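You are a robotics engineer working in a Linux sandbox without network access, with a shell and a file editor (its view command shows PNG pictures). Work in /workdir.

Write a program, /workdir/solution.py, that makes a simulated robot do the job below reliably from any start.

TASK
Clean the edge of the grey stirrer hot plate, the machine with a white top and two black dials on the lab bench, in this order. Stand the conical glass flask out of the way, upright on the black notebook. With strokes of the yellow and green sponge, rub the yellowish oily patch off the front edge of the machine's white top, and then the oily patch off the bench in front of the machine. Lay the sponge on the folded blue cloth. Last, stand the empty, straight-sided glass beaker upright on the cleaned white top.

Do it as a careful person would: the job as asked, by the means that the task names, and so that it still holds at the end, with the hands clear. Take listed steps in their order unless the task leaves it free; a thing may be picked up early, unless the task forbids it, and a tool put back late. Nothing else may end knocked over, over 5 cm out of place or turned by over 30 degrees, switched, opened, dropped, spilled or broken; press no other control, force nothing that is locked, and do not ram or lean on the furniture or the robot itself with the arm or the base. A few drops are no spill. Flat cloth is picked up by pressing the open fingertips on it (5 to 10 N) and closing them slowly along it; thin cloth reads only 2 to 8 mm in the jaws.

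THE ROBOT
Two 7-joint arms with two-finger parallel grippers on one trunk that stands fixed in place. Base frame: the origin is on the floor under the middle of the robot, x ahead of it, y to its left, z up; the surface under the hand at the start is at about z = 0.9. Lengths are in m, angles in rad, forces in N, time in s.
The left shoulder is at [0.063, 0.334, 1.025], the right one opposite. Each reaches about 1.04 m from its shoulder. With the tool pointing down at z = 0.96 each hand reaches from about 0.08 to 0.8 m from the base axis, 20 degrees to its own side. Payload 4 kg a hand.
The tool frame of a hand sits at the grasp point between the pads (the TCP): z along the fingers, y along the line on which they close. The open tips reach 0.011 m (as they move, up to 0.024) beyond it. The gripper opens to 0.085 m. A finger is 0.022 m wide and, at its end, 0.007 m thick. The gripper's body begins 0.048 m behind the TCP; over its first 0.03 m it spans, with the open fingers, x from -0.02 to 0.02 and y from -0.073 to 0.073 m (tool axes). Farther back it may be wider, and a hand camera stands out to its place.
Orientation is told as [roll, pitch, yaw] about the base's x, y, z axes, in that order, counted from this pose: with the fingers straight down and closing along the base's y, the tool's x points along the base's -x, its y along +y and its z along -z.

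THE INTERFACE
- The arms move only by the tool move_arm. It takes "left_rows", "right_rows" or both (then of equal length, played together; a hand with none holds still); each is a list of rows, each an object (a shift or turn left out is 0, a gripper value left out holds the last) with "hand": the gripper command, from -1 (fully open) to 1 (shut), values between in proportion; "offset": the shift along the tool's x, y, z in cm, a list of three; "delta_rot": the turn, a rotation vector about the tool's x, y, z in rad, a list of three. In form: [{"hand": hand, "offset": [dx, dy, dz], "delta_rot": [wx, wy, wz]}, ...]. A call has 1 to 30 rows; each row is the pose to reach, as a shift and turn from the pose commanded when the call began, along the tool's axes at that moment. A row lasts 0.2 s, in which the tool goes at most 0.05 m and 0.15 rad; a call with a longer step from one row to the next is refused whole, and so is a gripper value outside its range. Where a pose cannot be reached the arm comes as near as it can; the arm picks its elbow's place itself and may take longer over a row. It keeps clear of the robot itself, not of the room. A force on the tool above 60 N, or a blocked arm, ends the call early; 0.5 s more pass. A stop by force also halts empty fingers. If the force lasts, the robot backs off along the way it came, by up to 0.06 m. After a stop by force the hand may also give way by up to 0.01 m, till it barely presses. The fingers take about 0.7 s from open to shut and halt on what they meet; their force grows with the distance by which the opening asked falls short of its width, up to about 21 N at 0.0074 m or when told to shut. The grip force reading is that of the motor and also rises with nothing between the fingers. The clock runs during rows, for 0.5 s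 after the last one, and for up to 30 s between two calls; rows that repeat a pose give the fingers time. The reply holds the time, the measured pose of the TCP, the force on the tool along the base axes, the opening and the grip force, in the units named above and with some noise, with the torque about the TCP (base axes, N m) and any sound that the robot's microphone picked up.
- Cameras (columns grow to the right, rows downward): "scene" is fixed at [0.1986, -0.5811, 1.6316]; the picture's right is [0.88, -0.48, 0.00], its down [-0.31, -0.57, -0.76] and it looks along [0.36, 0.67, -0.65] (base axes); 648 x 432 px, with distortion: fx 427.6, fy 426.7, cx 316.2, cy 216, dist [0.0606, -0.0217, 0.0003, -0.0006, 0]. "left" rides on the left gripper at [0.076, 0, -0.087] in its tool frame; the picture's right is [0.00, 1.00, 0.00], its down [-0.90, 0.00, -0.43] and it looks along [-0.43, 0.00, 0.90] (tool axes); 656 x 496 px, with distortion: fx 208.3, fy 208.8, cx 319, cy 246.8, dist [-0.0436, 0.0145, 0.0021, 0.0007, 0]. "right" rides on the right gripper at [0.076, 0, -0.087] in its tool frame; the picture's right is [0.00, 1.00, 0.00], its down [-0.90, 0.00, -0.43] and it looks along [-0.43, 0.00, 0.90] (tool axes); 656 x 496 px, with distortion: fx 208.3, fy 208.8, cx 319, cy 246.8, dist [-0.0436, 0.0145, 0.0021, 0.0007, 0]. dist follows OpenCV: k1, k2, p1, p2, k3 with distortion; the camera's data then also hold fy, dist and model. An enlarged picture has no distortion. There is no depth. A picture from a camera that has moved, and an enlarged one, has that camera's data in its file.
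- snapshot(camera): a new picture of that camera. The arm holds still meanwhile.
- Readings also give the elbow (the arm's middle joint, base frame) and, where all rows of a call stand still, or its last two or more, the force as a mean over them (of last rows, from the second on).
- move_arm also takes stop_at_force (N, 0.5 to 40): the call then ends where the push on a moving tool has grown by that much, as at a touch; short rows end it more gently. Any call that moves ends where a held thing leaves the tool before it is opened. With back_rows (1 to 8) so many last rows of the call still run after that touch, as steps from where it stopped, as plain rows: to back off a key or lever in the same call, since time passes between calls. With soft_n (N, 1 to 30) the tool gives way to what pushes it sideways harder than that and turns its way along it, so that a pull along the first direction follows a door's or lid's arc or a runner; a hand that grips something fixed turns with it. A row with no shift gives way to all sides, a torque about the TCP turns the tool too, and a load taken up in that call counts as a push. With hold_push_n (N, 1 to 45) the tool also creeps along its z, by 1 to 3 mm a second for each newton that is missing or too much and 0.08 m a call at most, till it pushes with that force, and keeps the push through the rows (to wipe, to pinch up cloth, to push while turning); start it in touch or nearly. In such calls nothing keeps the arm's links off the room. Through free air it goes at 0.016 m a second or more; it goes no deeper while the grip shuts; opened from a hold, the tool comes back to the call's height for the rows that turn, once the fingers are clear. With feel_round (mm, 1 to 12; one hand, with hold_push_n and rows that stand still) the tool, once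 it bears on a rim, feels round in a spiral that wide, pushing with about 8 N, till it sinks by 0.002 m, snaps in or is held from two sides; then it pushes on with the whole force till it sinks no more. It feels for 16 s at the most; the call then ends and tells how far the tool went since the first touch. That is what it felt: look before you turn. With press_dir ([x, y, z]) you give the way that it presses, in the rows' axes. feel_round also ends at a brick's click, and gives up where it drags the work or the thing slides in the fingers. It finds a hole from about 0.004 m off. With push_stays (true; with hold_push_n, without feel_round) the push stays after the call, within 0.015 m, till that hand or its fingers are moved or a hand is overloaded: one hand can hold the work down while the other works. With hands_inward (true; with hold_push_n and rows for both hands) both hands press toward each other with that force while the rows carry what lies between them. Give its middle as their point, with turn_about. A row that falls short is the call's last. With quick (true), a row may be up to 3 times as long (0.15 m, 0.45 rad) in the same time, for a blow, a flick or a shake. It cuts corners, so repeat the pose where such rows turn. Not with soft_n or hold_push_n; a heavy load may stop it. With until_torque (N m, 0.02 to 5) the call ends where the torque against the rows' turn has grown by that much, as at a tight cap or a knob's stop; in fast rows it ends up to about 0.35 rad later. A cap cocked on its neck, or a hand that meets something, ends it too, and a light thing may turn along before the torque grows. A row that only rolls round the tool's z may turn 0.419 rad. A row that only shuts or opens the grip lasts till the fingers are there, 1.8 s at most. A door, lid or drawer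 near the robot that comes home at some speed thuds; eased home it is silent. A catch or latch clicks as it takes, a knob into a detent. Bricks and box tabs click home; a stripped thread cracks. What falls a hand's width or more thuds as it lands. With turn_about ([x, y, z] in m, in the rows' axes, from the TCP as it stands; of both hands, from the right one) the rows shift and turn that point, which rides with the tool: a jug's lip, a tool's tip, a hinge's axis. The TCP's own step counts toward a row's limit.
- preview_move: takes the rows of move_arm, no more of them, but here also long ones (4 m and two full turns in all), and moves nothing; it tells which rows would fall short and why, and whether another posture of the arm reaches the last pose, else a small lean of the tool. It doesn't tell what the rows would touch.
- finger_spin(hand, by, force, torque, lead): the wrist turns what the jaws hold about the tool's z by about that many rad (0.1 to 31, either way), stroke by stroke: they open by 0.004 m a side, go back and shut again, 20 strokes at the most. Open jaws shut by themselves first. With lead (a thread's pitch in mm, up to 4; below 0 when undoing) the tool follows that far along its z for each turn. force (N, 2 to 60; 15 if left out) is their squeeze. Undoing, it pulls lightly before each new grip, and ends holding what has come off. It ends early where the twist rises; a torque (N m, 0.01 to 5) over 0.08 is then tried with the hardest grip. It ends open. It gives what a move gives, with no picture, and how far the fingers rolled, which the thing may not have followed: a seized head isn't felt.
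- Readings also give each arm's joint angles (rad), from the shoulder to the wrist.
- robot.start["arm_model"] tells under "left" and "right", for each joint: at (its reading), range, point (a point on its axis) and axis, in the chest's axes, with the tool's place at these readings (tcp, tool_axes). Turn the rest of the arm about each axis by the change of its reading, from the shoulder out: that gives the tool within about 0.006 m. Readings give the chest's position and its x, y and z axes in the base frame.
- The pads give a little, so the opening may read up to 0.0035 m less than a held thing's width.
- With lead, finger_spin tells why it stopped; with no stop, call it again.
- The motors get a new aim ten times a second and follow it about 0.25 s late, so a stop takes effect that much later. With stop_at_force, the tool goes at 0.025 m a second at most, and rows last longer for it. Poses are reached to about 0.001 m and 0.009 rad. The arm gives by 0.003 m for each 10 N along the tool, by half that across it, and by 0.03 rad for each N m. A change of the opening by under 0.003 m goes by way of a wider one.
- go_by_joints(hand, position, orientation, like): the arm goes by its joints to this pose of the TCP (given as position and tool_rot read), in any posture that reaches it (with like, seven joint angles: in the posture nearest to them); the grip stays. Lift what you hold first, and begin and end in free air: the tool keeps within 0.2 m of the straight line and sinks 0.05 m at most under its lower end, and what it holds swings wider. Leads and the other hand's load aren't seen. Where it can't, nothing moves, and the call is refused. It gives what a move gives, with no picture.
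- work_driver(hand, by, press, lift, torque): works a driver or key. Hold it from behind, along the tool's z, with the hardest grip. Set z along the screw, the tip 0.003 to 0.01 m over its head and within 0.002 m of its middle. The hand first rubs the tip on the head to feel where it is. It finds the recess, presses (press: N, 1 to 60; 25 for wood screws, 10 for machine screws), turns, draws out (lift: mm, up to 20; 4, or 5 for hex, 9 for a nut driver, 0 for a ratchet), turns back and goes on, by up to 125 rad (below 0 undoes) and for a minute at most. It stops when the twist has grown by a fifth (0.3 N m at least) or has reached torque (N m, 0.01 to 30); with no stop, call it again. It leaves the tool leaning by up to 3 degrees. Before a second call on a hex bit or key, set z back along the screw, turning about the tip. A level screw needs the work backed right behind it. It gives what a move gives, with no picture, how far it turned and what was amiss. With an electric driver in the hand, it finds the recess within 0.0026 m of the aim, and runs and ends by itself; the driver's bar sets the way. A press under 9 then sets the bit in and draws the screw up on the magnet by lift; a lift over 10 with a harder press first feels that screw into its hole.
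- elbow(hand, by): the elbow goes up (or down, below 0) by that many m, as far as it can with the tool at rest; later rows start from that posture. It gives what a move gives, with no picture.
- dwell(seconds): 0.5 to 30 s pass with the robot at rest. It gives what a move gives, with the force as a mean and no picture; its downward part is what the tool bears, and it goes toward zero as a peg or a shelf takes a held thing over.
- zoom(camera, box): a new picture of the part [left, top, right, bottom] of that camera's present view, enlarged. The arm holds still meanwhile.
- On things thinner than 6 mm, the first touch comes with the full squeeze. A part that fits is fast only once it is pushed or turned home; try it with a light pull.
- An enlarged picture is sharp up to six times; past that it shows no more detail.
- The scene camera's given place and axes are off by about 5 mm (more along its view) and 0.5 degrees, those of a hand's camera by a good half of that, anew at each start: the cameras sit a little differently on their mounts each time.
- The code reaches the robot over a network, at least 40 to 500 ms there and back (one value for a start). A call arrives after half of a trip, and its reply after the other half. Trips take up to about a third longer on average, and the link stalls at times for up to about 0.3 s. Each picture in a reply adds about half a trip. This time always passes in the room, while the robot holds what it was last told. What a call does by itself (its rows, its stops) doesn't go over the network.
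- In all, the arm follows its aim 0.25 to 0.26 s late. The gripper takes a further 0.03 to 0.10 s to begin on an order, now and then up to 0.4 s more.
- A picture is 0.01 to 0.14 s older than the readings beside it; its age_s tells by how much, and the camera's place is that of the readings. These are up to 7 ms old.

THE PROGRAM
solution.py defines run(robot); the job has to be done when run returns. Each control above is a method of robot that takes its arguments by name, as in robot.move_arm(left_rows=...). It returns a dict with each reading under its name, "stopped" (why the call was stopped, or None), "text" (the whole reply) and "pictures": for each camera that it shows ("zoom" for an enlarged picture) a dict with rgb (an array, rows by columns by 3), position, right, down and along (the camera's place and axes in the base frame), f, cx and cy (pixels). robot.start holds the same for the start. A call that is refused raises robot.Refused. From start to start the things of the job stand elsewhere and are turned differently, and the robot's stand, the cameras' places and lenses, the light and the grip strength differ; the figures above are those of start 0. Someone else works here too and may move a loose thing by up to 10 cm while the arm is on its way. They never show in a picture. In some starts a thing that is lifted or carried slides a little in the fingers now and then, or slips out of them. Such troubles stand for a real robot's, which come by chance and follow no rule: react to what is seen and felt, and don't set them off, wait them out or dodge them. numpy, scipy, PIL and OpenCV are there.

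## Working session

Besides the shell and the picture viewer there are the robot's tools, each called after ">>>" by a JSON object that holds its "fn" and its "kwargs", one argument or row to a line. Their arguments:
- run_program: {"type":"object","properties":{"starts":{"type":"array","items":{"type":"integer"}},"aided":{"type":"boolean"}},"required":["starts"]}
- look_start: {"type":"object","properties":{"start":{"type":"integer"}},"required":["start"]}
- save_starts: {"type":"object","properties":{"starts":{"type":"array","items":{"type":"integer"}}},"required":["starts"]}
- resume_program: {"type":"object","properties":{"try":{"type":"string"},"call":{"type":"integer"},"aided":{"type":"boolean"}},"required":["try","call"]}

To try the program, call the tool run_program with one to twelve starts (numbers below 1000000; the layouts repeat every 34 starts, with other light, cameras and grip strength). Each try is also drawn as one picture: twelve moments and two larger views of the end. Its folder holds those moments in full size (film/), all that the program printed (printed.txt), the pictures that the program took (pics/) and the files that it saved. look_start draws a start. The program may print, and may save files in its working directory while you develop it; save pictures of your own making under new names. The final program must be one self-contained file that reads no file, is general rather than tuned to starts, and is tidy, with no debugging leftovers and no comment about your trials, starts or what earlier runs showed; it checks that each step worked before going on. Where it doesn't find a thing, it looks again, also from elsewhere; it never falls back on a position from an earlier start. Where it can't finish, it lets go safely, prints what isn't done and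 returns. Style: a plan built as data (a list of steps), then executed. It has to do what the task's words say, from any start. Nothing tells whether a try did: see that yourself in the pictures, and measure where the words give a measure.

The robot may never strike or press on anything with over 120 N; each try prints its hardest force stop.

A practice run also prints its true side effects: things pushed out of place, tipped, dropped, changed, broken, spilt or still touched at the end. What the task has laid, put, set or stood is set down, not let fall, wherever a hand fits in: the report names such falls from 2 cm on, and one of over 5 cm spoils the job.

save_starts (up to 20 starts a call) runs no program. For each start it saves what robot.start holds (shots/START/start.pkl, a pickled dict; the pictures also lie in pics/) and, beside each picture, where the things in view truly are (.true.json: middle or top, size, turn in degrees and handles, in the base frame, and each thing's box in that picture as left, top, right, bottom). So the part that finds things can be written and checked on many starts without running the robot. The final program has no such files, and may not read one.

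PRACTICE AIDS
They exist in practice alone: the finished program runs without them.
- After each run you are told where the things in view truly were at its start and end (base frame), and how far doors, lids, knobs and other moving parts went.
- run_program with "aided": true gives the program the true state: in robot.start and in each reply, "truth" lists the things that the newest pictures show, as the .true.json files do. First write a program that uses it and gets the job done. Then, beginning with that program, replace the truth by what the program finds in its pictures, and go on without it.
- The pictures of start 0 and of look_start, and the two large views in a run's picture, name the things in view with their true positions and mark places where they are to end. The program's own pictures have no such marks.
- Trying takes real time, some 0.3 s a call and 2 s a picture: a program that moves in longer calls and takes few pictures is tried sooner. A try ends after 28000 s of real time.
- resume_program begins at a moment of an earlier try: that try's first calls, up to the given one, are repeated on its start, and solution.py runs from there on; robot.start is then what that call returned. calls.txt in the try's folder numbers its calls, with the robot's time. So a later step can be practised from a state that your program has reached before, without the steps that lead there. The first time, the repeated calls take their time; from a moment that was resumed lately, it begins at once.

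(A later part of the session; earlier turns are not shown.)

```bash
cd /workdir; wc -l dev/src.py dev/wrap.py; sed -n 1,420p dev/src.py
```

```text
 1184 dev/src.py
   69 dev/wrap.py
 1253 total
"""Clean the front edge of the stirrer hot plate.

Things are found by matching their outlines and colours in top-down views made from the camera
pictures. A hand pose is [x, y, z, heading, lean]: the fingers lean from straight down toward the
heading, and the hand camera rides on that side, so that it looks about straight down.
Lengths are in m, angles in rad and forces in N.
"""
from collections import namedtuple
from itertools import product

import cv2
import numpy as np
from scipy.signal import fftconvolve
from scipy.spatial.transform import Rotation


class Setback(Exception):
    """A step did not work; it may be tried again."""


# ------------------------------------------------------------------------------------ the things

BENCH = 0.9
WORK_MIDDLE, WORK_HALF = (0.55, -0.03), (0.37, 0.52)

# Where a thing is: its middle, the height of the surface under it (a slab's own top), its turn.
Place = namedtuple("Place", "xy z yaw")
# A flat rectangle with a level top.
Slab = namedtuple("Slab", "name size top colour")
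# Glassware. circles: (height, radius) of what shows from above, the rim first; profile: (height,
# radius) of the cylinders that enclose it; spout: how far that stands out from the rim.
Glass = namedtuple("Glass", "name hand circles profile spout grip_height grip_width leans")
Sponge = namedtuple("Sponge", "name hand size height grip_height grip_width lean hang")
# An obstacle: an upright box with rounded corners.
Block = namedtuple("Block", "xy half yaw radius top")

WHITE_TOP = Slab("white top", (0.174, 0.174), BENCH + 0.100, "white")
NOTEBOOK = Slab("notebook", (0.152, 0.210), BENCH + 0.013, "dark")
CLOTH = Slab("blue cloth", (0.158, 0.158), BENCH + 0.020, "blue")
FLASK = Glass("flask", "right",
              circles=((0.144, 0.0175), (0.002, 0.0305), (0.012, 0.0405)),
              profile=((0.045, 0.042), (0.085, 0.034), (0.145, 0.024)),
              spout=0.0, grip_height=0.125, grip_width=0.036, leans=(0.65, 0.8, 0.95))
BEAKER = Glass("beaker", "left",
               circles=((0.094, 0.0342), (0.002, 0.0275), (0.002, 0.033)),
               profile=((0.095, 0.038),),
               spout=0.0038, grip_height=0.067, grip_width=0.0685, leans=(0.25, 0.35))
SPONGE = Sponge("sponge", "right", size=(0.09, 0.06), height=0.032,
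                grip_height=0.028, grip_width=0.03, lean=0.45, hang=0.037)

MACHINE_HALF, MACHINE_SHIFT = (0.136, 0.1), 0.015    # its body, which juts out before the white top
DIALS_HALF, DIALS_SHIFT, DIALS_HEIGHT = (0.015, 0.065), 0.16, 0.07
PAN_RADIUS, PAN_HEIGHT, BALANCE_HALF, BALANCE_HEIGHT = 0.045, 0.1, (0.09, 0.11), 0.31
CYLINDER_FOOT, CYLINDER_RADIUS, CYLINDER_HEIGHT = 0.03, 0.022, 0.25
SPECK_AREA = 1e-4                                    # the bench's own brown specks are smaller


# -------------------------------------------------------------------------------------- geometry

UP = np.array([0.0, 0.0, 1.0])


def unit(angle):
    return np.array([np.cos(angle), np.sin(angle)])


def wrap(angle, period=2 * np.pi):
    return (angle + period / 2) % period - period / 2


def distance(a, b):
    """Level distance between points, places' middles or poses."""
    return np.linalg.norm(np.asarray(a)[..., :2] - np.asarray(b)[..., :2], axis=-1)


def outside(xy, middle, half, yaw):
    """How far points lie outside a rectangle (below 0 inside it)."""
    over = np.abs((xy - middle) @ np.array([unit(yaw), unit(yaw + np.pi / 2)]).T) - half
    return np.linalg.norm(np.maximum(over, 0), axis=-1) + np.minimum(over.max(-1), 0)


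def pose_at(xy, z, heading, lean):
    return np.array([xy[0], xy[1], z, heading, lean], float)


def axes(pose):
    """The tool's x, y and z as columns."""
    ahead = np.append(unit(pose[3]), 0.0)
    cos, sin = unit(pose[4])
    return np.column_stack([cos * ahead + sin * UP, [ahead[1], -ahead[0], 0], sin * ahead - cos * UP])


def at_height(pose, z):
    return pose_at(pose, z, pose[3], pose[4])


def backed(pose, by):
    """The pose drawn back along the fingers."""
    return np.append(pose[:3] - by * axes(pose)[:, 2], pose[3:])


def in_steps(way, pace, turn=0.125):
    """Poses along a way, without its first, at most one pace and one turn apart."""
    steps = []
    for a, b in zip(way, way[1:]):
        count = max(np.linalg.norm(b[:3] - a[:3]) / pace, np.linalg.norm(b[3:] - a[3:]) / turn, 1)
        steps += list(np.linspace(a, b, int(np.ceil(count)) + 1)[1:])
    return steps


# ---------------------------------------------------------------------------------------- seeing

def blur(image, sigma):
    return cv2.GaussianBlur(image, (0, 0), sigma)


def disc(radius, cell):
    size = 2 * int(round(radius / cell)) + 1
    return cv2.getStructuringElement(cv2.MORPH_ELLIPSE, (size, size))


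def blobs(mask):
    """The connected parts of a mask, the largest first."""
    count, labels, stats, _ = cv2.connectedComponentsWithStats(np.uint8(mask))
    order = sorted(range(1, count), key=lambda k: -stats[k, cv2.CC_STAT_AREA])
    return [labels == k for k in order[:20]]


class Grid:
    """Square cells on a level plane."""

    def __init__(self, middle, half, cell):
        counts = np.ceil(np.broadcast_to(half, 2) / cell).astype(int)
        ticks = [middle[k] + cell * np.arange(-n, n + 1) for k, n in enumerate(counts)]
        self.xy = np.stack(np.meshgrid(*ticks, indexing="ij"), -1)
        self.cell = cell

    def peak(self, score):
        at = np.unravel_index(np.argmax(score), score.shape)
        return self.xy[at], float(score[at])

    def opened(self, mask, radius):
        return cv2.morphologyEx(mask.astype(np.uint8), cv2.MORPH_OPEN, disc(radius, self.cell)) > 0

    def grown(self, values, radius):
        return cv2.dilate(values.astype(np.float32), disc(radius, self.cell))


class View:
    """A picture with its camera. hand: "open" or "holding" for a camera that rides on a hand."""

    def __init__(self, picture, hand=None):
        self.picture, self.hand = picture, hand
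        self.eye = np.asarray(picture["position"], float)
        self.slack = 0.004 if hand else 0.009

    def pixels(self, points):
        pic = self.picture
        rays = np.asarray(points, float) - self.eye
        depth = np.maximum(rays @ pic["along"], 1e-3)
        x, y = rays @ pic["right"] / depth, rays @ pic["down"] / depth
        if pic.get("dist") is not None:
            k1, k2, p1, p2, k3 = pic["dist"]
            r = np.minimum(x * x + y * y, 6.0)
            gain = 1 + r * (k1 + r * (k2 + r * k3))
            x, y = (x * gain + 2 * p1 * x * y + p2 * (r + 2 * x * x),
                    y * gain + 2 * p2 * x * y + p1 * (r + 2 * y * y))
        uv = [pic["cx"] + pic["f"] * x, pic["cy"] + pic.get("fy", pic["f"]) * y]
        return np.stack(uv, -1).astype(np.float32)

    def shows(self, uv):
        """Which pixels lie in the picture, clear of the camera's own hand and its load."""
        pic = self.picture
        rows, columns = pic["rgb"].shape[:2]
        u, v = uv[..., 0], uv[..., 1]
        seen = (u > 1) & (u < columns - 2) & (v > 1) & (v < rows - 2)
        x, y = np.abs(u - pic["cx"]) / pic["f"], (v - pic["cy"]) / pic["f"]
        if self.hand == "open":
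            seen &= (y < 0.13 + 0.6 * np.maximum(x - 0.5, 0)) | ((x < 0.29) & (y < 0.55))
        elif self.hand == "holding":
            seen &= y < np.where(x < 0.3, -0.05, 0.05 + 0.6 * (x - 0.3))
        return seen

    def from_above(self, grid, z):
        """The log colours of a grid's cells at a height, and which cells are in view."""
        points = np.dstack([grid.xy, np.full(grid.xy.shape[:2], z)])
        uv = self.pixels(points)
        rgb = self.picture["rgb"].astype(np.float32)
        per_cell = self.picture["f"] * grid.cell / np.linalg.norm(points.mean((0, 1)) - self.eye)
        if per_cell > 1.3:
            rgb = blur(rgb, 0.4 * per_cell)
        flat = cv2.remap(rgb, uv, None, cv2.INTER_LINEAR, borderMode=cv2.BORDER_REPLICATE)
        return np.log(flat + 15), self.shows(uv)


def edges(tone):
    """Edges as complex numbers: twice their normal's angle, and a size near 1 where they are clear."""
    gx, gy = cv2.Scharr(tone, -1, 0, 1) / 32, cv2.Scharr(tone, -1, 1, 0) / 32
    real, imag, power = (blur(part.mean(2), 0.8)
                         for part in (gx * gx - gy * gy, 2 * gx * gy, gx * gx + gy * gy))
    return (real + 1j * imag) / (power + 0.012 ** 2)


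def circle_pattern(radius, cell):
    points = Grid((0, 0), radius + 3 * cell, cell).xy @ [1, 1j]
    weight = np.exp(-0.5 * ((np.abs(points) - radius) / (0.7 * cell)) ** 2)
    return weight / weight.sum() * np.exp(-2j * np.angle(points))


def rectangle_patterns(size, yaw, cell):
    """A rectangle's outline and its face."""
    points = Grid((0, 0), np.hypot(*size) / 2 + 3 * cell, cell).xy @ [1, 1j] * np.exp(-1j * yaw)
    u, v = np.abs(points.real) - size[0] / 2, np.abs(points.imag) - size[1] / 2
    weight = np.exp(-0.5 * (np.maximum(u, v) / (0.8 * cell)) ** 2)
    face = np.maximum(u, v) < 0
    return weight / weight.sum() * np.where(u > v, 1, -1) * np.exp(-2j * yaw), face / face.sum()


def match(field, pattern):
    return fftconvolve(field.astype(np.complex64), pattern.astype(np.complex64), "same").real


def coloured(tone, colour):
    red, green, blue = np.moveaxis(tone, -1, 0)
    if colour == "blue":
        return (blue - red > 0.4) & (blue - green > 0.2)
    if colour == "green":
        return (green - red > 0.25) & (green - blue > 0.2)
    if colour == "yellow":
        return (np.minimum(red, green) - blue > 0.35) & (green - red < 0.25)
    plain = np.ptp(tone, axis=-1) < 0.35
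    return plain & ((green > np.log(140)) if colour == "white" else (green < np.log(150)))


def find_slab(views, slab, before=None):
    """The place where outline and colour fit a slab best in all views, or None. The place where
    it was before is given up only for a clearly better one."""
    grid = Grid(before.xy, 0.25, 0.004) if before else Grid(WORK_MIDDLE, WORK_HALF, 0.004)
    favour = 1 + 0.4 * (distance(grid.xy, before.xy) < 0.018) if before else 1
    layers = []
    for view in views:
        tone, seen = view.from_above(grid, slab.top)
        layers.append((edges(tone) * seen, coloured(tone, slab.colour) & seen, seen, view.slack))
    alike, in_view = (np.sum([layer[k] for layer in layers], 0) for k in (1, 2))
    best, place = 0.2, None
    for yaw in np.radians(np.arange(-45, 45 if slab.size[0] == slab.size[1] else 135, 3)):
        outline, face = rectangle_patterns(slab.size, yaw, grid.cell)
        fit = sum(grid.grown(match(field, outline), slack) for field, _, _, slack in layers)
        cover = match(in_view, face)
        xy, score = grid.peak(favour * blur(fit / (cover + 0.5) * match(alike, face) / (cover + 0.01), 0.8))
        if score > best:
            best, place = score, Place(xy, slab.top, yaw)
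    return place


def circles_fit(view, grid, circles, z):
    """How well level circles above each cell show, the first counting double; and how much of
    them is in view."""
    weights = np.array([2.0] + [1.0] * (len(circles) - 1))
    fit = cover = 0.0
    for weight, (height, radius) in zip(weights / weights.sum(), circles):
        tone, seen = view.from_above(grid, z + height)
        pattern = circle_pattern(radius, grid.cell)
        fit = fit + weight * match(edges(tone) * seen, pattern)
        cover = cover + weight * match(seen, np.abs(pattern))
    return fit, cover


def circles_vote(views, grid, circles, z):
    fits = [circles_fit(view, grid, circles, z) for view in views]
    total = sum(grid.grown(fit, view.slack) for view, (fit, _) in zip(views, fits))
    return blur(total / (sum(cover for _, cover in fits) + 0.7), 1.0)


def measure_glass(view, glass, near):
    """The exact place of an upright glass in an enlarged picture (yaw: its spout), or None."""
    grid = Grid(near.xy, 0.066, 0.0008)
    fit, _ = circles_fit(view, grid, glass.circles, near.z)
    xy, score = grid.peak(fit * (distance(grid.xy, near.xy) < 0.02))
    if score < 0.52:
        return None
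    height, radius = glass.circles[0]
    field = edges(view.from_above(grid, near.z + height)[0])
    rim = sum(match(field, circle_pattern(radius + more, grid.cell)) for more in (-0.002, 0, 0.002))
    xy, _ = grid.peak(rim * (distance(grid.xy, xy) < 0.003))
    return Place(xy, near.z, spout_angle(field, grid, xy, glass) if glass.spout else 0.0)


def spout_angle(field, grid, xy, glass):
    """The direction in which the rim's edges slant outward from both sides."""
    angles, flank = np.radians(np.arange(0, 360, 3)), np.linspace(0.07, 0.28, 12)
    bulge = glass.circles[0][1] + glass.spout * np.cos(flank / 0.36 * np.pi / 2) ** 2
    radii = bulge + np.linspace(-0.0025, 0.0025, 9)[:, None]
    slants = []
    for side in (1, -1):
        outward = np.exp(1j * (angles[:, None, None] + side * flank))
        cells = (radii * outward + (xy - grid.xy[0, 0]) @ [1, 1j]) / grid.cell
        i, j = (np.clip(np.rint(k).astype(int), 0, len(field) - 1) for k in (cells.real, cells.imag))
        slants.append(side * (field[i, j] / outward ** 2).imag.mean((1, 2)))
    return angles[np.argmax(np.minimum(*slants))]


def rim_sag(view, glass, pose):
    """How far under its proper height the rim of a glass between the fingers seems to be, or None."""
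    grid = Grid(pose, 0.056, 0.001)
    height, radius = glass.circles[0]
    pattern, close = circle_pattern(radius + 0.002, grid.cell), distance(grid.xy, pose) < 0.014
    sags = np.arange(-0.009, 0.055, 0.003)
    rim = pose[2] - glass.grip_height + height
    fits = np.array([(match(edges(view.from_above(grid, rim - sag)[0]), pattern) * close).max()
                     for sag in sags])
    return sags[np.argmax(fits > min(0.86 * fits.max(), 0.76))] if fits.max() > 0.5 else None


def camera_skew(view, pose):
    """How far to one side the camera sees the middle between its own open fingers."""
    tone = np.log(blur(view.picture["rgb"].astype(np.float32).mean(2), 0.8) + 15)
    across, along = np.meshgrid(np.arange(0.036, 0.056, 0.0004), np.arange(-0.035, 0.01, 0.001))

    def finger(y):
        uv = view.pixels(np.dstack([np.full_like(y, 0.011), y, along]) @ axes(pose).T + pose[:3])
        steps = np.sqrt(np.abs(np.diff(cv2.remap(tone, uv, None, cv2.INTER_LINEAR), axis=1)))
        return (steps - steps.mean()) / (steps.std() + 1e-6)

    likeness, shift = max(((finger(shift + across) * finger(shift - across)).mean(), shift)
                          for shift in np.arange(-0.01, 0.01, 0.00025))
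    return (shift if likeness > 0.4 else 0.0) * axes(pose)[:2, 1]


def find_sponge(view, z):
    """The place of the sponge lying at a height, if it is wholly in view, or None."""
    grid = Grid(WORK_MIDDLE, WORK_HALF, 0.0015)
    tone, seen = view.from_above(grid, z + SPONGE.height)
    green = coloured(tone, "green")
    for mask in (green, green | coloured(tone, "yellow")):
        for blob in blobs(grid.opened(mask & seen, 0.006)):
            corners = cv2.boxPoints(cv2.minAreaRect(grid.xy[blob].astype(np.float32) * 1000)) / 1000
            short, long = sorted(np.diff(corners[:3], axis=0), key=np.linalg.norm)
            ratios = np.linalg.norm([long, short], axis=1) / SPONGE.size
            filled = blob.sum() * grid.cell ** 2 / np.prod(ratios * SPONGE.size)
            if (0.8 < ratios.min() and ratios.max() < 1.3 and filled > 0.8 and green[blob].mean() > 0.02
                    and seen[grid.grown(blob, 0.003) > 0].all()):
                return Place(corners.mean(0).astype(float), z, float(np.arctan2(long[1], long[0])))
    return None


def sponge_sits_well(view, pose):
    """Whether the sponge's front half stands out of the fingers as it does in a good grip."""
    grid = Grid(pose, 0.08, 0.001)
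    tone, _ = view.from_above(grid, pose[2] + SPONGE.height - SPONGE.grip_height)
    ahead = (grid.xy - pose[:2]) @ unit(pose[3])
    parts = blobs(grid.opened(coloured(tone, "green") & (ahead > 0.01), 0.003))
    if not parts:
        return False
    return parts[0].sum() * grid.cell ** 2 > 0.001 and 0.03 < ahead[parts[0]].max() < 0.063


def find_cylinder(views, cloth):
    """The middle of the tall measuring cylinder's small blue foot, or None."""
    grid = Grid(WORK_MIDDLE, WORK_HALF, 0.003)
    radii = distance(Grid((0, 0), 2 * CYLINDER_FOOT, grid.cell).xy, (0, 0)) / CYLINDER_FOOT
    foot, around = radii < 0.9, (radii > 1.3) & (radii < 1.8)
    pattern = foot / foot.sum() - 3 * around / around.sum()
    layers = [view.from_above(grid, BENCH + 0.008) for view in views]
    blue = sum(1.0 * (coloured(tone, "blue") & seen) for tone, seen in layers)
    fit = match(blue / (sum(1.0 * seen for _, seen in layers) + 0.3), pattern)
    xy, score = grid.peak(fit * (outside(grid.xy, cloth.xy, np.divide(CLOTH.size, 2), cloth.yaw) > 0.015))
    return xy if score > 0.3 else None


def find_balance(views, white_top):
    """The middle of the balance's round pan, or None."""
    grid = Grid(white_top.xy, (0.25, 0.4), 0.0025)
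    vote = circles_vote(views, grid, ((PAN_HEIGHT, PAN_RADIUS),), BENCH)
    for view in views:
        tone, seen = view.from_above(grid, BENCH + PAN_HEIGHT)
        vote[coloured(tone, "blue") & seen] = 0
    xy, score = grid.peak(vote * (distance(grid.xy, white_top.xy) > 0.2))
    return xy if score > 0.3 else None


def find_oil(view, grid, z, region):
    """The cells of a region that are yellower than the bare surface, and the cells examined."""
    tone, seen = view.from_above(grid, z)
    tone = blur(tone, 1.0)
    region = region & seen & (grid.grown(grid.opened(coloured(tone, "green"), 0.003), 0.012) == 0)
    if not region.any():
        return region, region
    unlike = np.abs(tone[..., 1] - np.median(tone[..., 1][region])) > 0.5
    region = region & (grid.grown(grid.opened(unlike, 0.003), 0.003) == 0)
    yellow = tone[..., :2].min(2) - tone[..., 2]
    bare = np.percentile(yellow[region], 40) if region.any() else 0.0
    oil = np.zeros_like(region)
    for blob in blobs(grid.opened(region & (yellow - bare > 0.05), 0.002)):
        if blob.sum() * grid.cell ** 2 > SPECK_AREA:
            oil |= blob
    return oil, region


# ---------------------------------------------------------------------------------------- moving

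OPEN = 0.085
UPPER_ARM, FOREARM = 0.421, 0.314
WRIST = 0.31                      # from the wrist joint to the TCP
WRIST_RANGE = (0.28, 0.715)       # from the shoulder to the wrist joint, at ease
WRIST_BEND = 1.98
SHOULDERS = {"left": np.array([0.063, 0.334, 1.025]), "right": np.array([0.063, -0.334, 1.025])}
# High poses from which a hand overlooks the bench; it rests at its first one.
LOOKOUTS = {
    "left": np.array([[0.30, 0.35, 1.26, 0, 0.35], [0.34, 0.22, 1.27, 0, 0.35],
                      [0.27, 0.25, 1.25, 0, 0.3]]),
    "right": np.array([[0.36, -0.10, 1.28, 0, 0.35], [0.48, -0.02, 1.27, 0, 0.45],
                       [0.36, -0.26, 1.26, 0, 0.35], [0.31, -0.05, 1.24, 0, 0.3]]),
}


def hand_balls(opening):
    """Balls (x, y, z, radius in the tool frame) that enclose the hand, its cameras and the wrist."""
    pad, knuckle = opening / 2 + 0.004, 0.043 + 0.13 * opening
    one_side = [(0.006, pad, 0.012, 0.006), (-0.006, pad, 0.012, 0.006), (0, pad, -0.01, 0.011),
```

```bash
cd /workdir; sed -n 420,800p dev/src.py
```

```text
    one_side = [(0.006, pad, 0.012, 0.006), (-0.006, pad, 0.012, 0.006), (0, pad, -0.01, 0.011),
                (0, pad + 0.01, -0.033, 0.015), (0, knuckle, -0.056, 0.018),
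                (0, knuckle, -0.072, 0.021), (0.07, 0.025, -0.15, 0.028)]
    middle = [(0, 0, -0.075, 0.03), (0, 0, -0.11, 0.042), (0.078, 0, -0.099, 0.024),
              (-0.05, 0, -0.112, 0.027), (0, 0, -WRIST, 0.07)]
    wrist = [(0, 0, z, 0.047) for z in (-0.15, -0.19, -0.23, -0.27)]
    return np.array(one_side + [(x, -y, z, r) for x, y, z, r in one_side] + middle + wrist)


def clearance(poses, blocks, opening=OPEN, load=None, shifts=(0.0, 0.0)):
    """The least gap between obstacles and a hand with its load over some poses, for each level
    shift of them."""
    balls = hand_balls(load.grip_width if load else opening)
    parts = []                    # x, y, z, radius as a ball, radius as a level disc
    for pose in poses:
        points = balls[:, :3] @ axes(pose).T + pose[:3]
        parts.append(np.column_stack([points, balls[:, 3], np.zeros(len(balls))]))
        if load is SPONGE:
            lobes = product(np.outer((-0.031, 0.031), unit(pose[3])),
                            np.outer((-0.014, 0.014), axes(pose)[:2, 1]))
            parts.append([(*(pose[:2] + a + b), pose[2] - load.hang, 0, 0.017) for a, b in lobes])
        elif load:
            parts.append([(*pose[:2], pose[2] - load.grip_height, 0, load.profile[0][1])])
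    parts, least = np.vstack(parts), np.ones(np.shape(shifts)[:-1])
    xy = parts[:, :2] + np.expand_dims(shifts, -2)
    for block in blocks:
        beside = outside(xy, block.xy, block.half, block.yaw) - block.radius - parts[:, 4]
        above = parts[:, 2] - block.top
        gap = np.where((beside > 0) & (above > 0), np.hypot(beside, above), np.maximum(beside, above))
        least = np.minimum(least, (gap - parts[:, 3]).min(-1))
    return least


class Link:
    """The robot and its latest readings."""

    def __init__(self, robot):
        self.robot, self.readings = robot, dict(robot.start)

    def call(self, control, **arguments):
        try:
            reply = getattr(self.robot, control)(**arguments)
        except self.robot.Refused as refusal:
            raise Setback(f"{control} was refused: {refusal}") from refusal
        self.readings.update(reply)
        return reply

    def picture(self, camera):
        return self.call("snapshot", camera=camera)["pictures"][camera]


class Arm:
    """One arm with its gripper and its camera."""

    def __init__(self, link, side):
        self.link, self.side, self.shoulder = link, side, SHOULDERS[side]
        self.load = None          # what it holds
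        self.source = None        # the pose at which it took that
        self.first_sag = 0.0      # how the rim of a held glass showed when it was taken

    @property
    def pose(self):
        position = self.link.readings[self.side + "_position"]
        turn = Rotation.from_euler("xyz", self.link.readings[self.side + "_tool_rot"]).as_matrix()
        bearing = self.bearing(position)
        heading = bearing + wrap(np.arctan2(turn[0, 1], -turn[1, 1]) - bearing)
        return np.array([*position, heading, np.arctan2(-turn[2, 0], turn[2, 2])])

    @property
    def opening(self):
        return self.link.readings[self.side + "_grip_width"]

    def bearing(self, xy):
        """The direction from the shoulder to a point: the heading that suits the wrist best."""
        return np.arctan2(xy[1] - self.shoulder[1], xy[0] - self.shoulder[0])

    def reaches(self, pose):
        """Whether the arm takes a pose at ease, with its elbow up."""
        wrist = backed(pose, WRIST)[:3]
        span = np.linalg.norm(wrist - self.shoulder)
        if not WRIST_RANGE[0] < span < WRIST_RANGE[1] or abs(pose[3] - self.bearing(pose)) > 2.2:
            return False
        slope = (np.arcsin((wrist[2] - self.shoulder[2]) / span)
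                 - np.arccos((span ** 2 + FOREARM ** 2 - UPPER_ARM ** 2) / (2 * span * FOREARM)))
        forearm = np.append(np.cos(slope) * unit(self.bearing(wrist)), np.sin(slope))
        return forearm @ axes(pose)[:, 2] > np.cos(WRIST_BEND)

    def raised(self, pose, z):
        """A pose raised toward a height, as far as the arm reaches."""
        higher = (at_height(pose, level) for level in np.arange(z, pose[2], -0.02))
        return next(filter(self.reaches, higher), pose)

    def send(self, rows, **options):
        """Plays rows; True if the touch that was asked for ended them."""
        stopped = self.link.call("move_arm", **{self.side + "_rows": rows}, **options)["stopped"]
        if not stopped:
            return False
        if "stop_at_force" in options and "as was asked" in stopped:
            return True
        raise Setback(stopped)

    def go(self, *way, pace=0.035, **options):
        """Moves through poses; True if a touch (stop_at_force) ended the move."""
        steps = in_steps([self.pose, *way], pace) + ([] if options else [way[-1]])
        for part in np.array_split(steps, int(np.ceil(len(steps) / 30))):
            readings = self.link.readings
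            origin = np.array(readings[self.side + "_position"])
            tool = Rotation.from_euler("xyz", readings[self.side + "_tool_rot"]).as_matrix() * [-1, 1, -1]
            rows = [{"offset": (100 * (pose[:3] - origin) @ tool).tolist(),
                     "delta_rot": Rotation.from_matrix(tool.T @ axes(pose)).as_rotvec().tolist()}
                    for pose in part]
            if self.send(rows, **options):
                return True
            if np.linalg.norm(self.pose[:3] - part[-1][:3]) > 0.025:
                raise Setback(f"the {self.side} hand fell short of its aim")
        return False

    def swing(self, goal):
        """Moves through free air in short hops, each to the posture with the elbow up. Left to
        itself on a long move, the elbow wanders round the shoulder till a joint is at its end."""
        mirror = -np.sign(self.shoulder[1])
        for pose in in_steps([self.pose, goal], 0.1, turn=0.6):
            bearing = self.bearing(backed(pose, WRIST))
            like = np.array(self.link.readings[self.side + "_joint angles"])
            like[[0, 2, 6]] = mirror * bearing, 0.0, mirror * (pose[3] - bearing)
            orientation = Rotation.from_matrix(axes(pose) * [-1, 1, -1]).as_euler("xyz")
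            stopped = self.link.call("go_by_joints", hand=self.side, position=pose[:3].tolist(),
                                     orientation=orientation.tolist(), like=like.tolist())["stopped"]
            if stopped:
                raise Setback(stopped)

    def feel(self, pose, force=4.0, pace=0.005):
        """Moves slowly toward a pose; True if something was touched on the way."""
        return self.go(pose, pace=pace, stop_at_force=force)

    def grip(self, opening):
        self.send([{"hand": float(np.clip(1 - 2 * opening / OPEN, -1, 1))}] * 3)

    def look(self):
        return View(self.link.picture(self.side), "holding" if self.load else "open")

    def zoom(self, view, xy, heights, radius):
        """An enlarged picture of an upright cylinder of space in a present view, or None."""
        uv = view.pixels([(*(xy + radius * unit(a)), z) for a in np.arange(0, 6.2, 0.4) for z in heights])
        size = view.picture["rgb"].shape[1::-1]
        low, high = np.clip(uv.min(0), 0, size), np.clip(uv.max(0), 0, size)
        if (high - low).min() < 20:
            return None
        reply = self.link.call("zoom", camera=self.side, box=[int(k) for k in (*low, *high)])
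        return View(reply["pictures"]["zoom"], view.hand)


# --------------------------------------------------------------------------------------- the job

ROOM = 0.025          # the gap to obstacles that is aimed for
LEAST_ROOM = 0.004    # and the least that is accepted
CARRY_GAP = 0.025     # between a carried glass and the surfaces under it
HOVER = 0.08          # from a grasp back to the pose from which it is checked
RUB_FORCE = 6.0
STROKES = 8           # in each lane of one round of rubbing
SWEEP = (0.045, 0.015)    # half the length and half the width of the pinched sponge's sole
ATTEMPTS = 5


class Job:
    """What is known of the bench, and the actions that the plan is made of."""

    def __init__(self, robot):
        self.link = Link(robot)
        self.arms = {side: Arm(self.link, side) for side in SHOULDERS}
        self.first_views = [View(robot.start["pictures"][side], "open") for side in SHOULDERS]
        self.places = {}          # thing: where it was last seen
        self.fixtures = []        # tall things that only stand in the way
        self.patches = {}         # surface: the cells on which oil has been seen

    # ---- what is where

    def surface_height(self, xy):
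        height = np.full(np.shape(xy)[:-1], BENCH)
        for slab in (CLOTH, NOTEBOOK, WHITE_TOP):
            if slab in self.places:
                height = np.where(self.margin(xy, slab) > 0, slab.top, height)
        return height

    def margin(self, xy, slab):
        """How far points lie inside a slab's outline."""
        place = self.places[slab]
        return -outside(xy, place.xy, np.divide(slab.size, 2), place.yaw)

    def obstacles(self, *but):
        blocks = list(self.fixtures)
        if WHITE_TOP in self.places and WHITE_TOP not in but:
            xy, z, yaw = self.places[WHITE_TOP]
            blocks += [Block(xy - MACHINE_SHIFT * unit(yaw), MACHINE_HALF, yaw, 0, z - 0.008),
                       Block(xy, np.divide(WHITE_TOP.size, 2), yaw, 0, z),
                       Block(xy - DIALS_SHIFT * unit(yaw), DIALS_HALF, yaw, 0, BENCH + DIALS_HEIGHT)]
        for glass in (FLASK, BEAKER):
            if glass in self.places and glass not in (*but, self.arms[glass.hand].load):
                xy, z, _ = self.places[glass]
                blocks += [Block(xy, (0, 0), 0, radius, z + height) for height, radius in glass.profile]
        return blocks

    def spot(self, thing, views, earlier=()):
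        """Searches the whole bench for a thing in the hands' present views (side: view)."""
        if isinstance(thing, Slab):
            return find_slab([*views.values(), *earlier], thing, self.places.get(thing))
        if thing is SPONGE:
            return next(filter(None, map(self.spot_sponge, [views[SPONGE.hand], *earlier])), None)
        grid = Grid(WORK_MIDDLE, WORK_HALF, 0.0025)
        heights = self.surface_height(grid.xy)
        vote = sum(circles_vote([*views.values(), *earlier], grid, thing.circles, z) * (heights == z)
                   for z in np.unique(heights))
        for _ in range(3):
            xy, _ = grid.peak(vote)
            vote[distance(grid.xy, xy) < 0.03] = 0
            guess = Place(xy, float(self.surface_height(xy)), 0.0)
            side = min(views, key=lambda s: distance(views[s].eye, xy)
                       - views[s].shows(views[s].pixels([*xy, guess.z])))
            place = self.examine(self.arms[side], views[side], thing, guess)
            if place:
                return place
        return None

    def spot_sponge(self, view):
        for z in (BENCH, NOTEBOOK.top, CLOTH.top, WHITE_TOP.top):
            place = find_sponge(view, z)
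            if place and self.surface_height(place.xy) == z:
                return place
        return None

    @staticmethod
    def examine(arm, view, glass, near):
        close = arm.zoom(view, near.xy, (near.z, near.z + glass.circles[0][0]), 0.055)
        return close and measure_glass(close, glass, near)

    def locate(self, thing, arm):
        """Finds a thing anew: from where the hands are, then from the arm's lookouts."""
        if isinstance(arm.load, Glass):
            arm = next(other for other in self.arms.values() if other is not arm)
        for lookout in (None, *LOOKOUTS[arm.side]):
            if lookout is not None:
                self.travel(arm, lookout)
            place = self.spot(thing, {side: each.look() for side, each in self.arms.items()})
            if place:
                self.places[thing] = place
                return place
        raise Setback(f"the {thing.name} was not found")

    def still_there(self, slab, arm):
        """Looks for a slab where it was; False if it has had to be given another place."""
        before = self.places[slab]
        for look in (arm.look, lambda: View(self.link.picture("scene"))):
            place = find_slab([look()], slab, before)
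            if place and distance(place.xy, before.xy) < 0.025:
                return True
        self.locate(slab, arm)
        return False

    def survey(self):
        """Turns both cameras outward over the bench and finds everything on it."""
        for arm in self.arms.values():
            arm.go(LOOKOUTS[arm.side][0])
        views = {side: arm.look() for side, arm in self.arms.items()}
        every = [*views.values(), *self.first_views]
        things = (WHITE_TOP, NOTEBOOK, CLOTH, FLASK, BEAKER, SPONGE)
        for thing in things:
            place = self.spot(thing, views, self.first_views)
            if place:
                self.places[thing] = place
        for thing in things:
            if thing not in self.places:
                self.locate(thing, self.arms[getattr(thing, "hand", "right")])
        top = self.places[WHITE_TOP]
        tall = [Block(find_cylinder(every, self.places[CLOTH]), (0, 0), 0, CYLINDER_RADIUS, BENCH + CYLINDER_HEIGHT),
                Block(find_balance(every, top), BALANCE_HALF, top.yaw, 0, BENCH + BALANCE_HEIGHT)]
        self.fixtures = [block for block in tall if block.xy is not None]

    # ---- getting about

    def travel(self, arm, goal, pace=0.025):
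        for pose in self.route(arm, goal):
            if distance(pose, arm.pose) > 0.05 or abs(pose[3] - arm.pose[3]) > 0.3:
                arm.swing(pose)
            elif np.any(np.abs(pose - arm.pose) > (0.003, 0.003, 0.003, 0.02, 0.02)):
                arm.go(pose, pace=pace)

    def route(self, arm, goal):
        """The lowest and straightest way to a pose that keeps clear of the obstacles."""
        start, blocks = arm.pose, self.obstacles()
        wanted = min(ROOM, clearance([start, goal], blocks, arm.opening, arm.load)) - 0.003
        halfway, options = (start + goal) / 2, []
        corners = (halfway, (start[0], goal[1]), (goal[0], start[1]))
        for rise, corner in product((0, 0.04, 0.08, 0.13, 0.18), corners):
            z = max(start[2], goal[2]) + rise
            way = [arm.raised(pose, z) for pose in (start, pose_at(corner, *halfway[2:]), goal)] + [goal]
            if options and not arm.reaches(way[1]):
                continue
            room = clearance(in_steps([start, *way], 0.015), blocks, arm.opening, arm.load)
            if room >= wanted:
                return way
            options.append((room, way))
        return max(options, key=lambda option: option[0])[1]

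    @staticmethod
    def choose(arm, options, blocks, opening=OPEN, load=None):
        """Of (cost, poses) pairs, the poses in reach that best trade room against cost, or None."""
        best, choice = -np.inf, None
        for cost, poses in options:
            if ROOM - cost > best and all(arm.reaches(pose) for pose in poses):
                room = clearance([poses[0], *in_steps(poses, 0.02)], blocks, opening, load)
                if room >= LEAST_ROOM and min(room, ROOM) - cost > best:
                    best, choice = min(room, ROOM) - cost, poses
        return choice

    def rest(self, side):
        """Takes a hand up and away from the things."""
        arm, goal = self.arms[side], LOOKOUTS[side][0]
        if np.abs(arm.pose - goal).max() > 0.02:
            self.travel(arm, goal)

    @staticmethod
    def touch_down(arm, z):
        """Lowers a load till it bears, which is expected with the TCP at about a height."""
        target, last = at_height(arm.pose, z - 0.012), np.inf
        while arm.feel(target, force=3.0, pace=0.0025):
            if arm.pose[2] < z + 0.004 or arm.pose[2] > last - 0.003:
                return True
            last = arm.pose[2]
        return False

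    @staticmethod
    def release(arm):
        """Opens gently and draws the fingers back."""
        arm.grip(min(OPEN, arm.opening + 0.008))
        arm.load = None
        arm.grip(OPEN)
        arm.go(backed(arm.pose, HOVER), pace=0.015)

    def put_back(self, arm):
        """Frees a hand: what it still holds is set down where it was taken."""
        load = arm.load
        if load is SPONGE:
            held = self.link.readings[arm.side + "_grasp_force"] > 2
        else:
            held = load is not None and arm.opening > load.grip_width - 0.008
        if held:
            above = at_height(arm.source, arm.source[2] + 0.06)
            if distance(arm.pose, above) > 0.01 or arm.pose[2] > above[2]:
                self.travel(arm, above, pace=0.015)
            self.touch_down(arm, arm.source[2])
            self.release(arm)
        elif load or arm.opening < OPEN - 0.005:
            arm.load = None
            arm.grip(OPEN)
            arm.go(backed(arm.pose, 0.05), pace=0.015)

    # ---- glassware

    def glass_grasp(self, arm, glass):
        """A grasp with room around the hand and the pads clear of the spout."""
        xy, z, spout = self.places[glass]
        options = []
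        for lean, turn in product(glass.leans, np.arange(-1.6, 1.61, 0.1)):
            grasp = pose_at(xy, z + glass.grip_height, arm.bearing(xy) + turn, lean)
            if not glass.spout or abs(wrap(grasp[3] - spout, np.pi)) < 0.9:
                options.append((0.004 * abs(turn) + 0.03 * (lean - glass.leans[0]),
                                [backed(grasp, HOVER), grasp, at_height(grasp, grasp[2] + CARRY_GAP)]))
        choice = self.choose(arm, options, self.obstacles(glass))
        if choice is None:
            raise Setback(f"there is no room to grip the {glass.name}")
        return choice[1]

    def line_up(self, arm, glass):
        """Brings the open hand over a glass till a close look confirms its place; gives the grasp."""
        for _ in range(6):
            grasp = self.glass_grasp(arm, glass)
            self.travel(arm, backed(grasp, HOVER))
            view = arm.look()
            place = self.examine(arm, view, glass, self.places[glass])
            if not place:
                self.locate(glass, arm)
```

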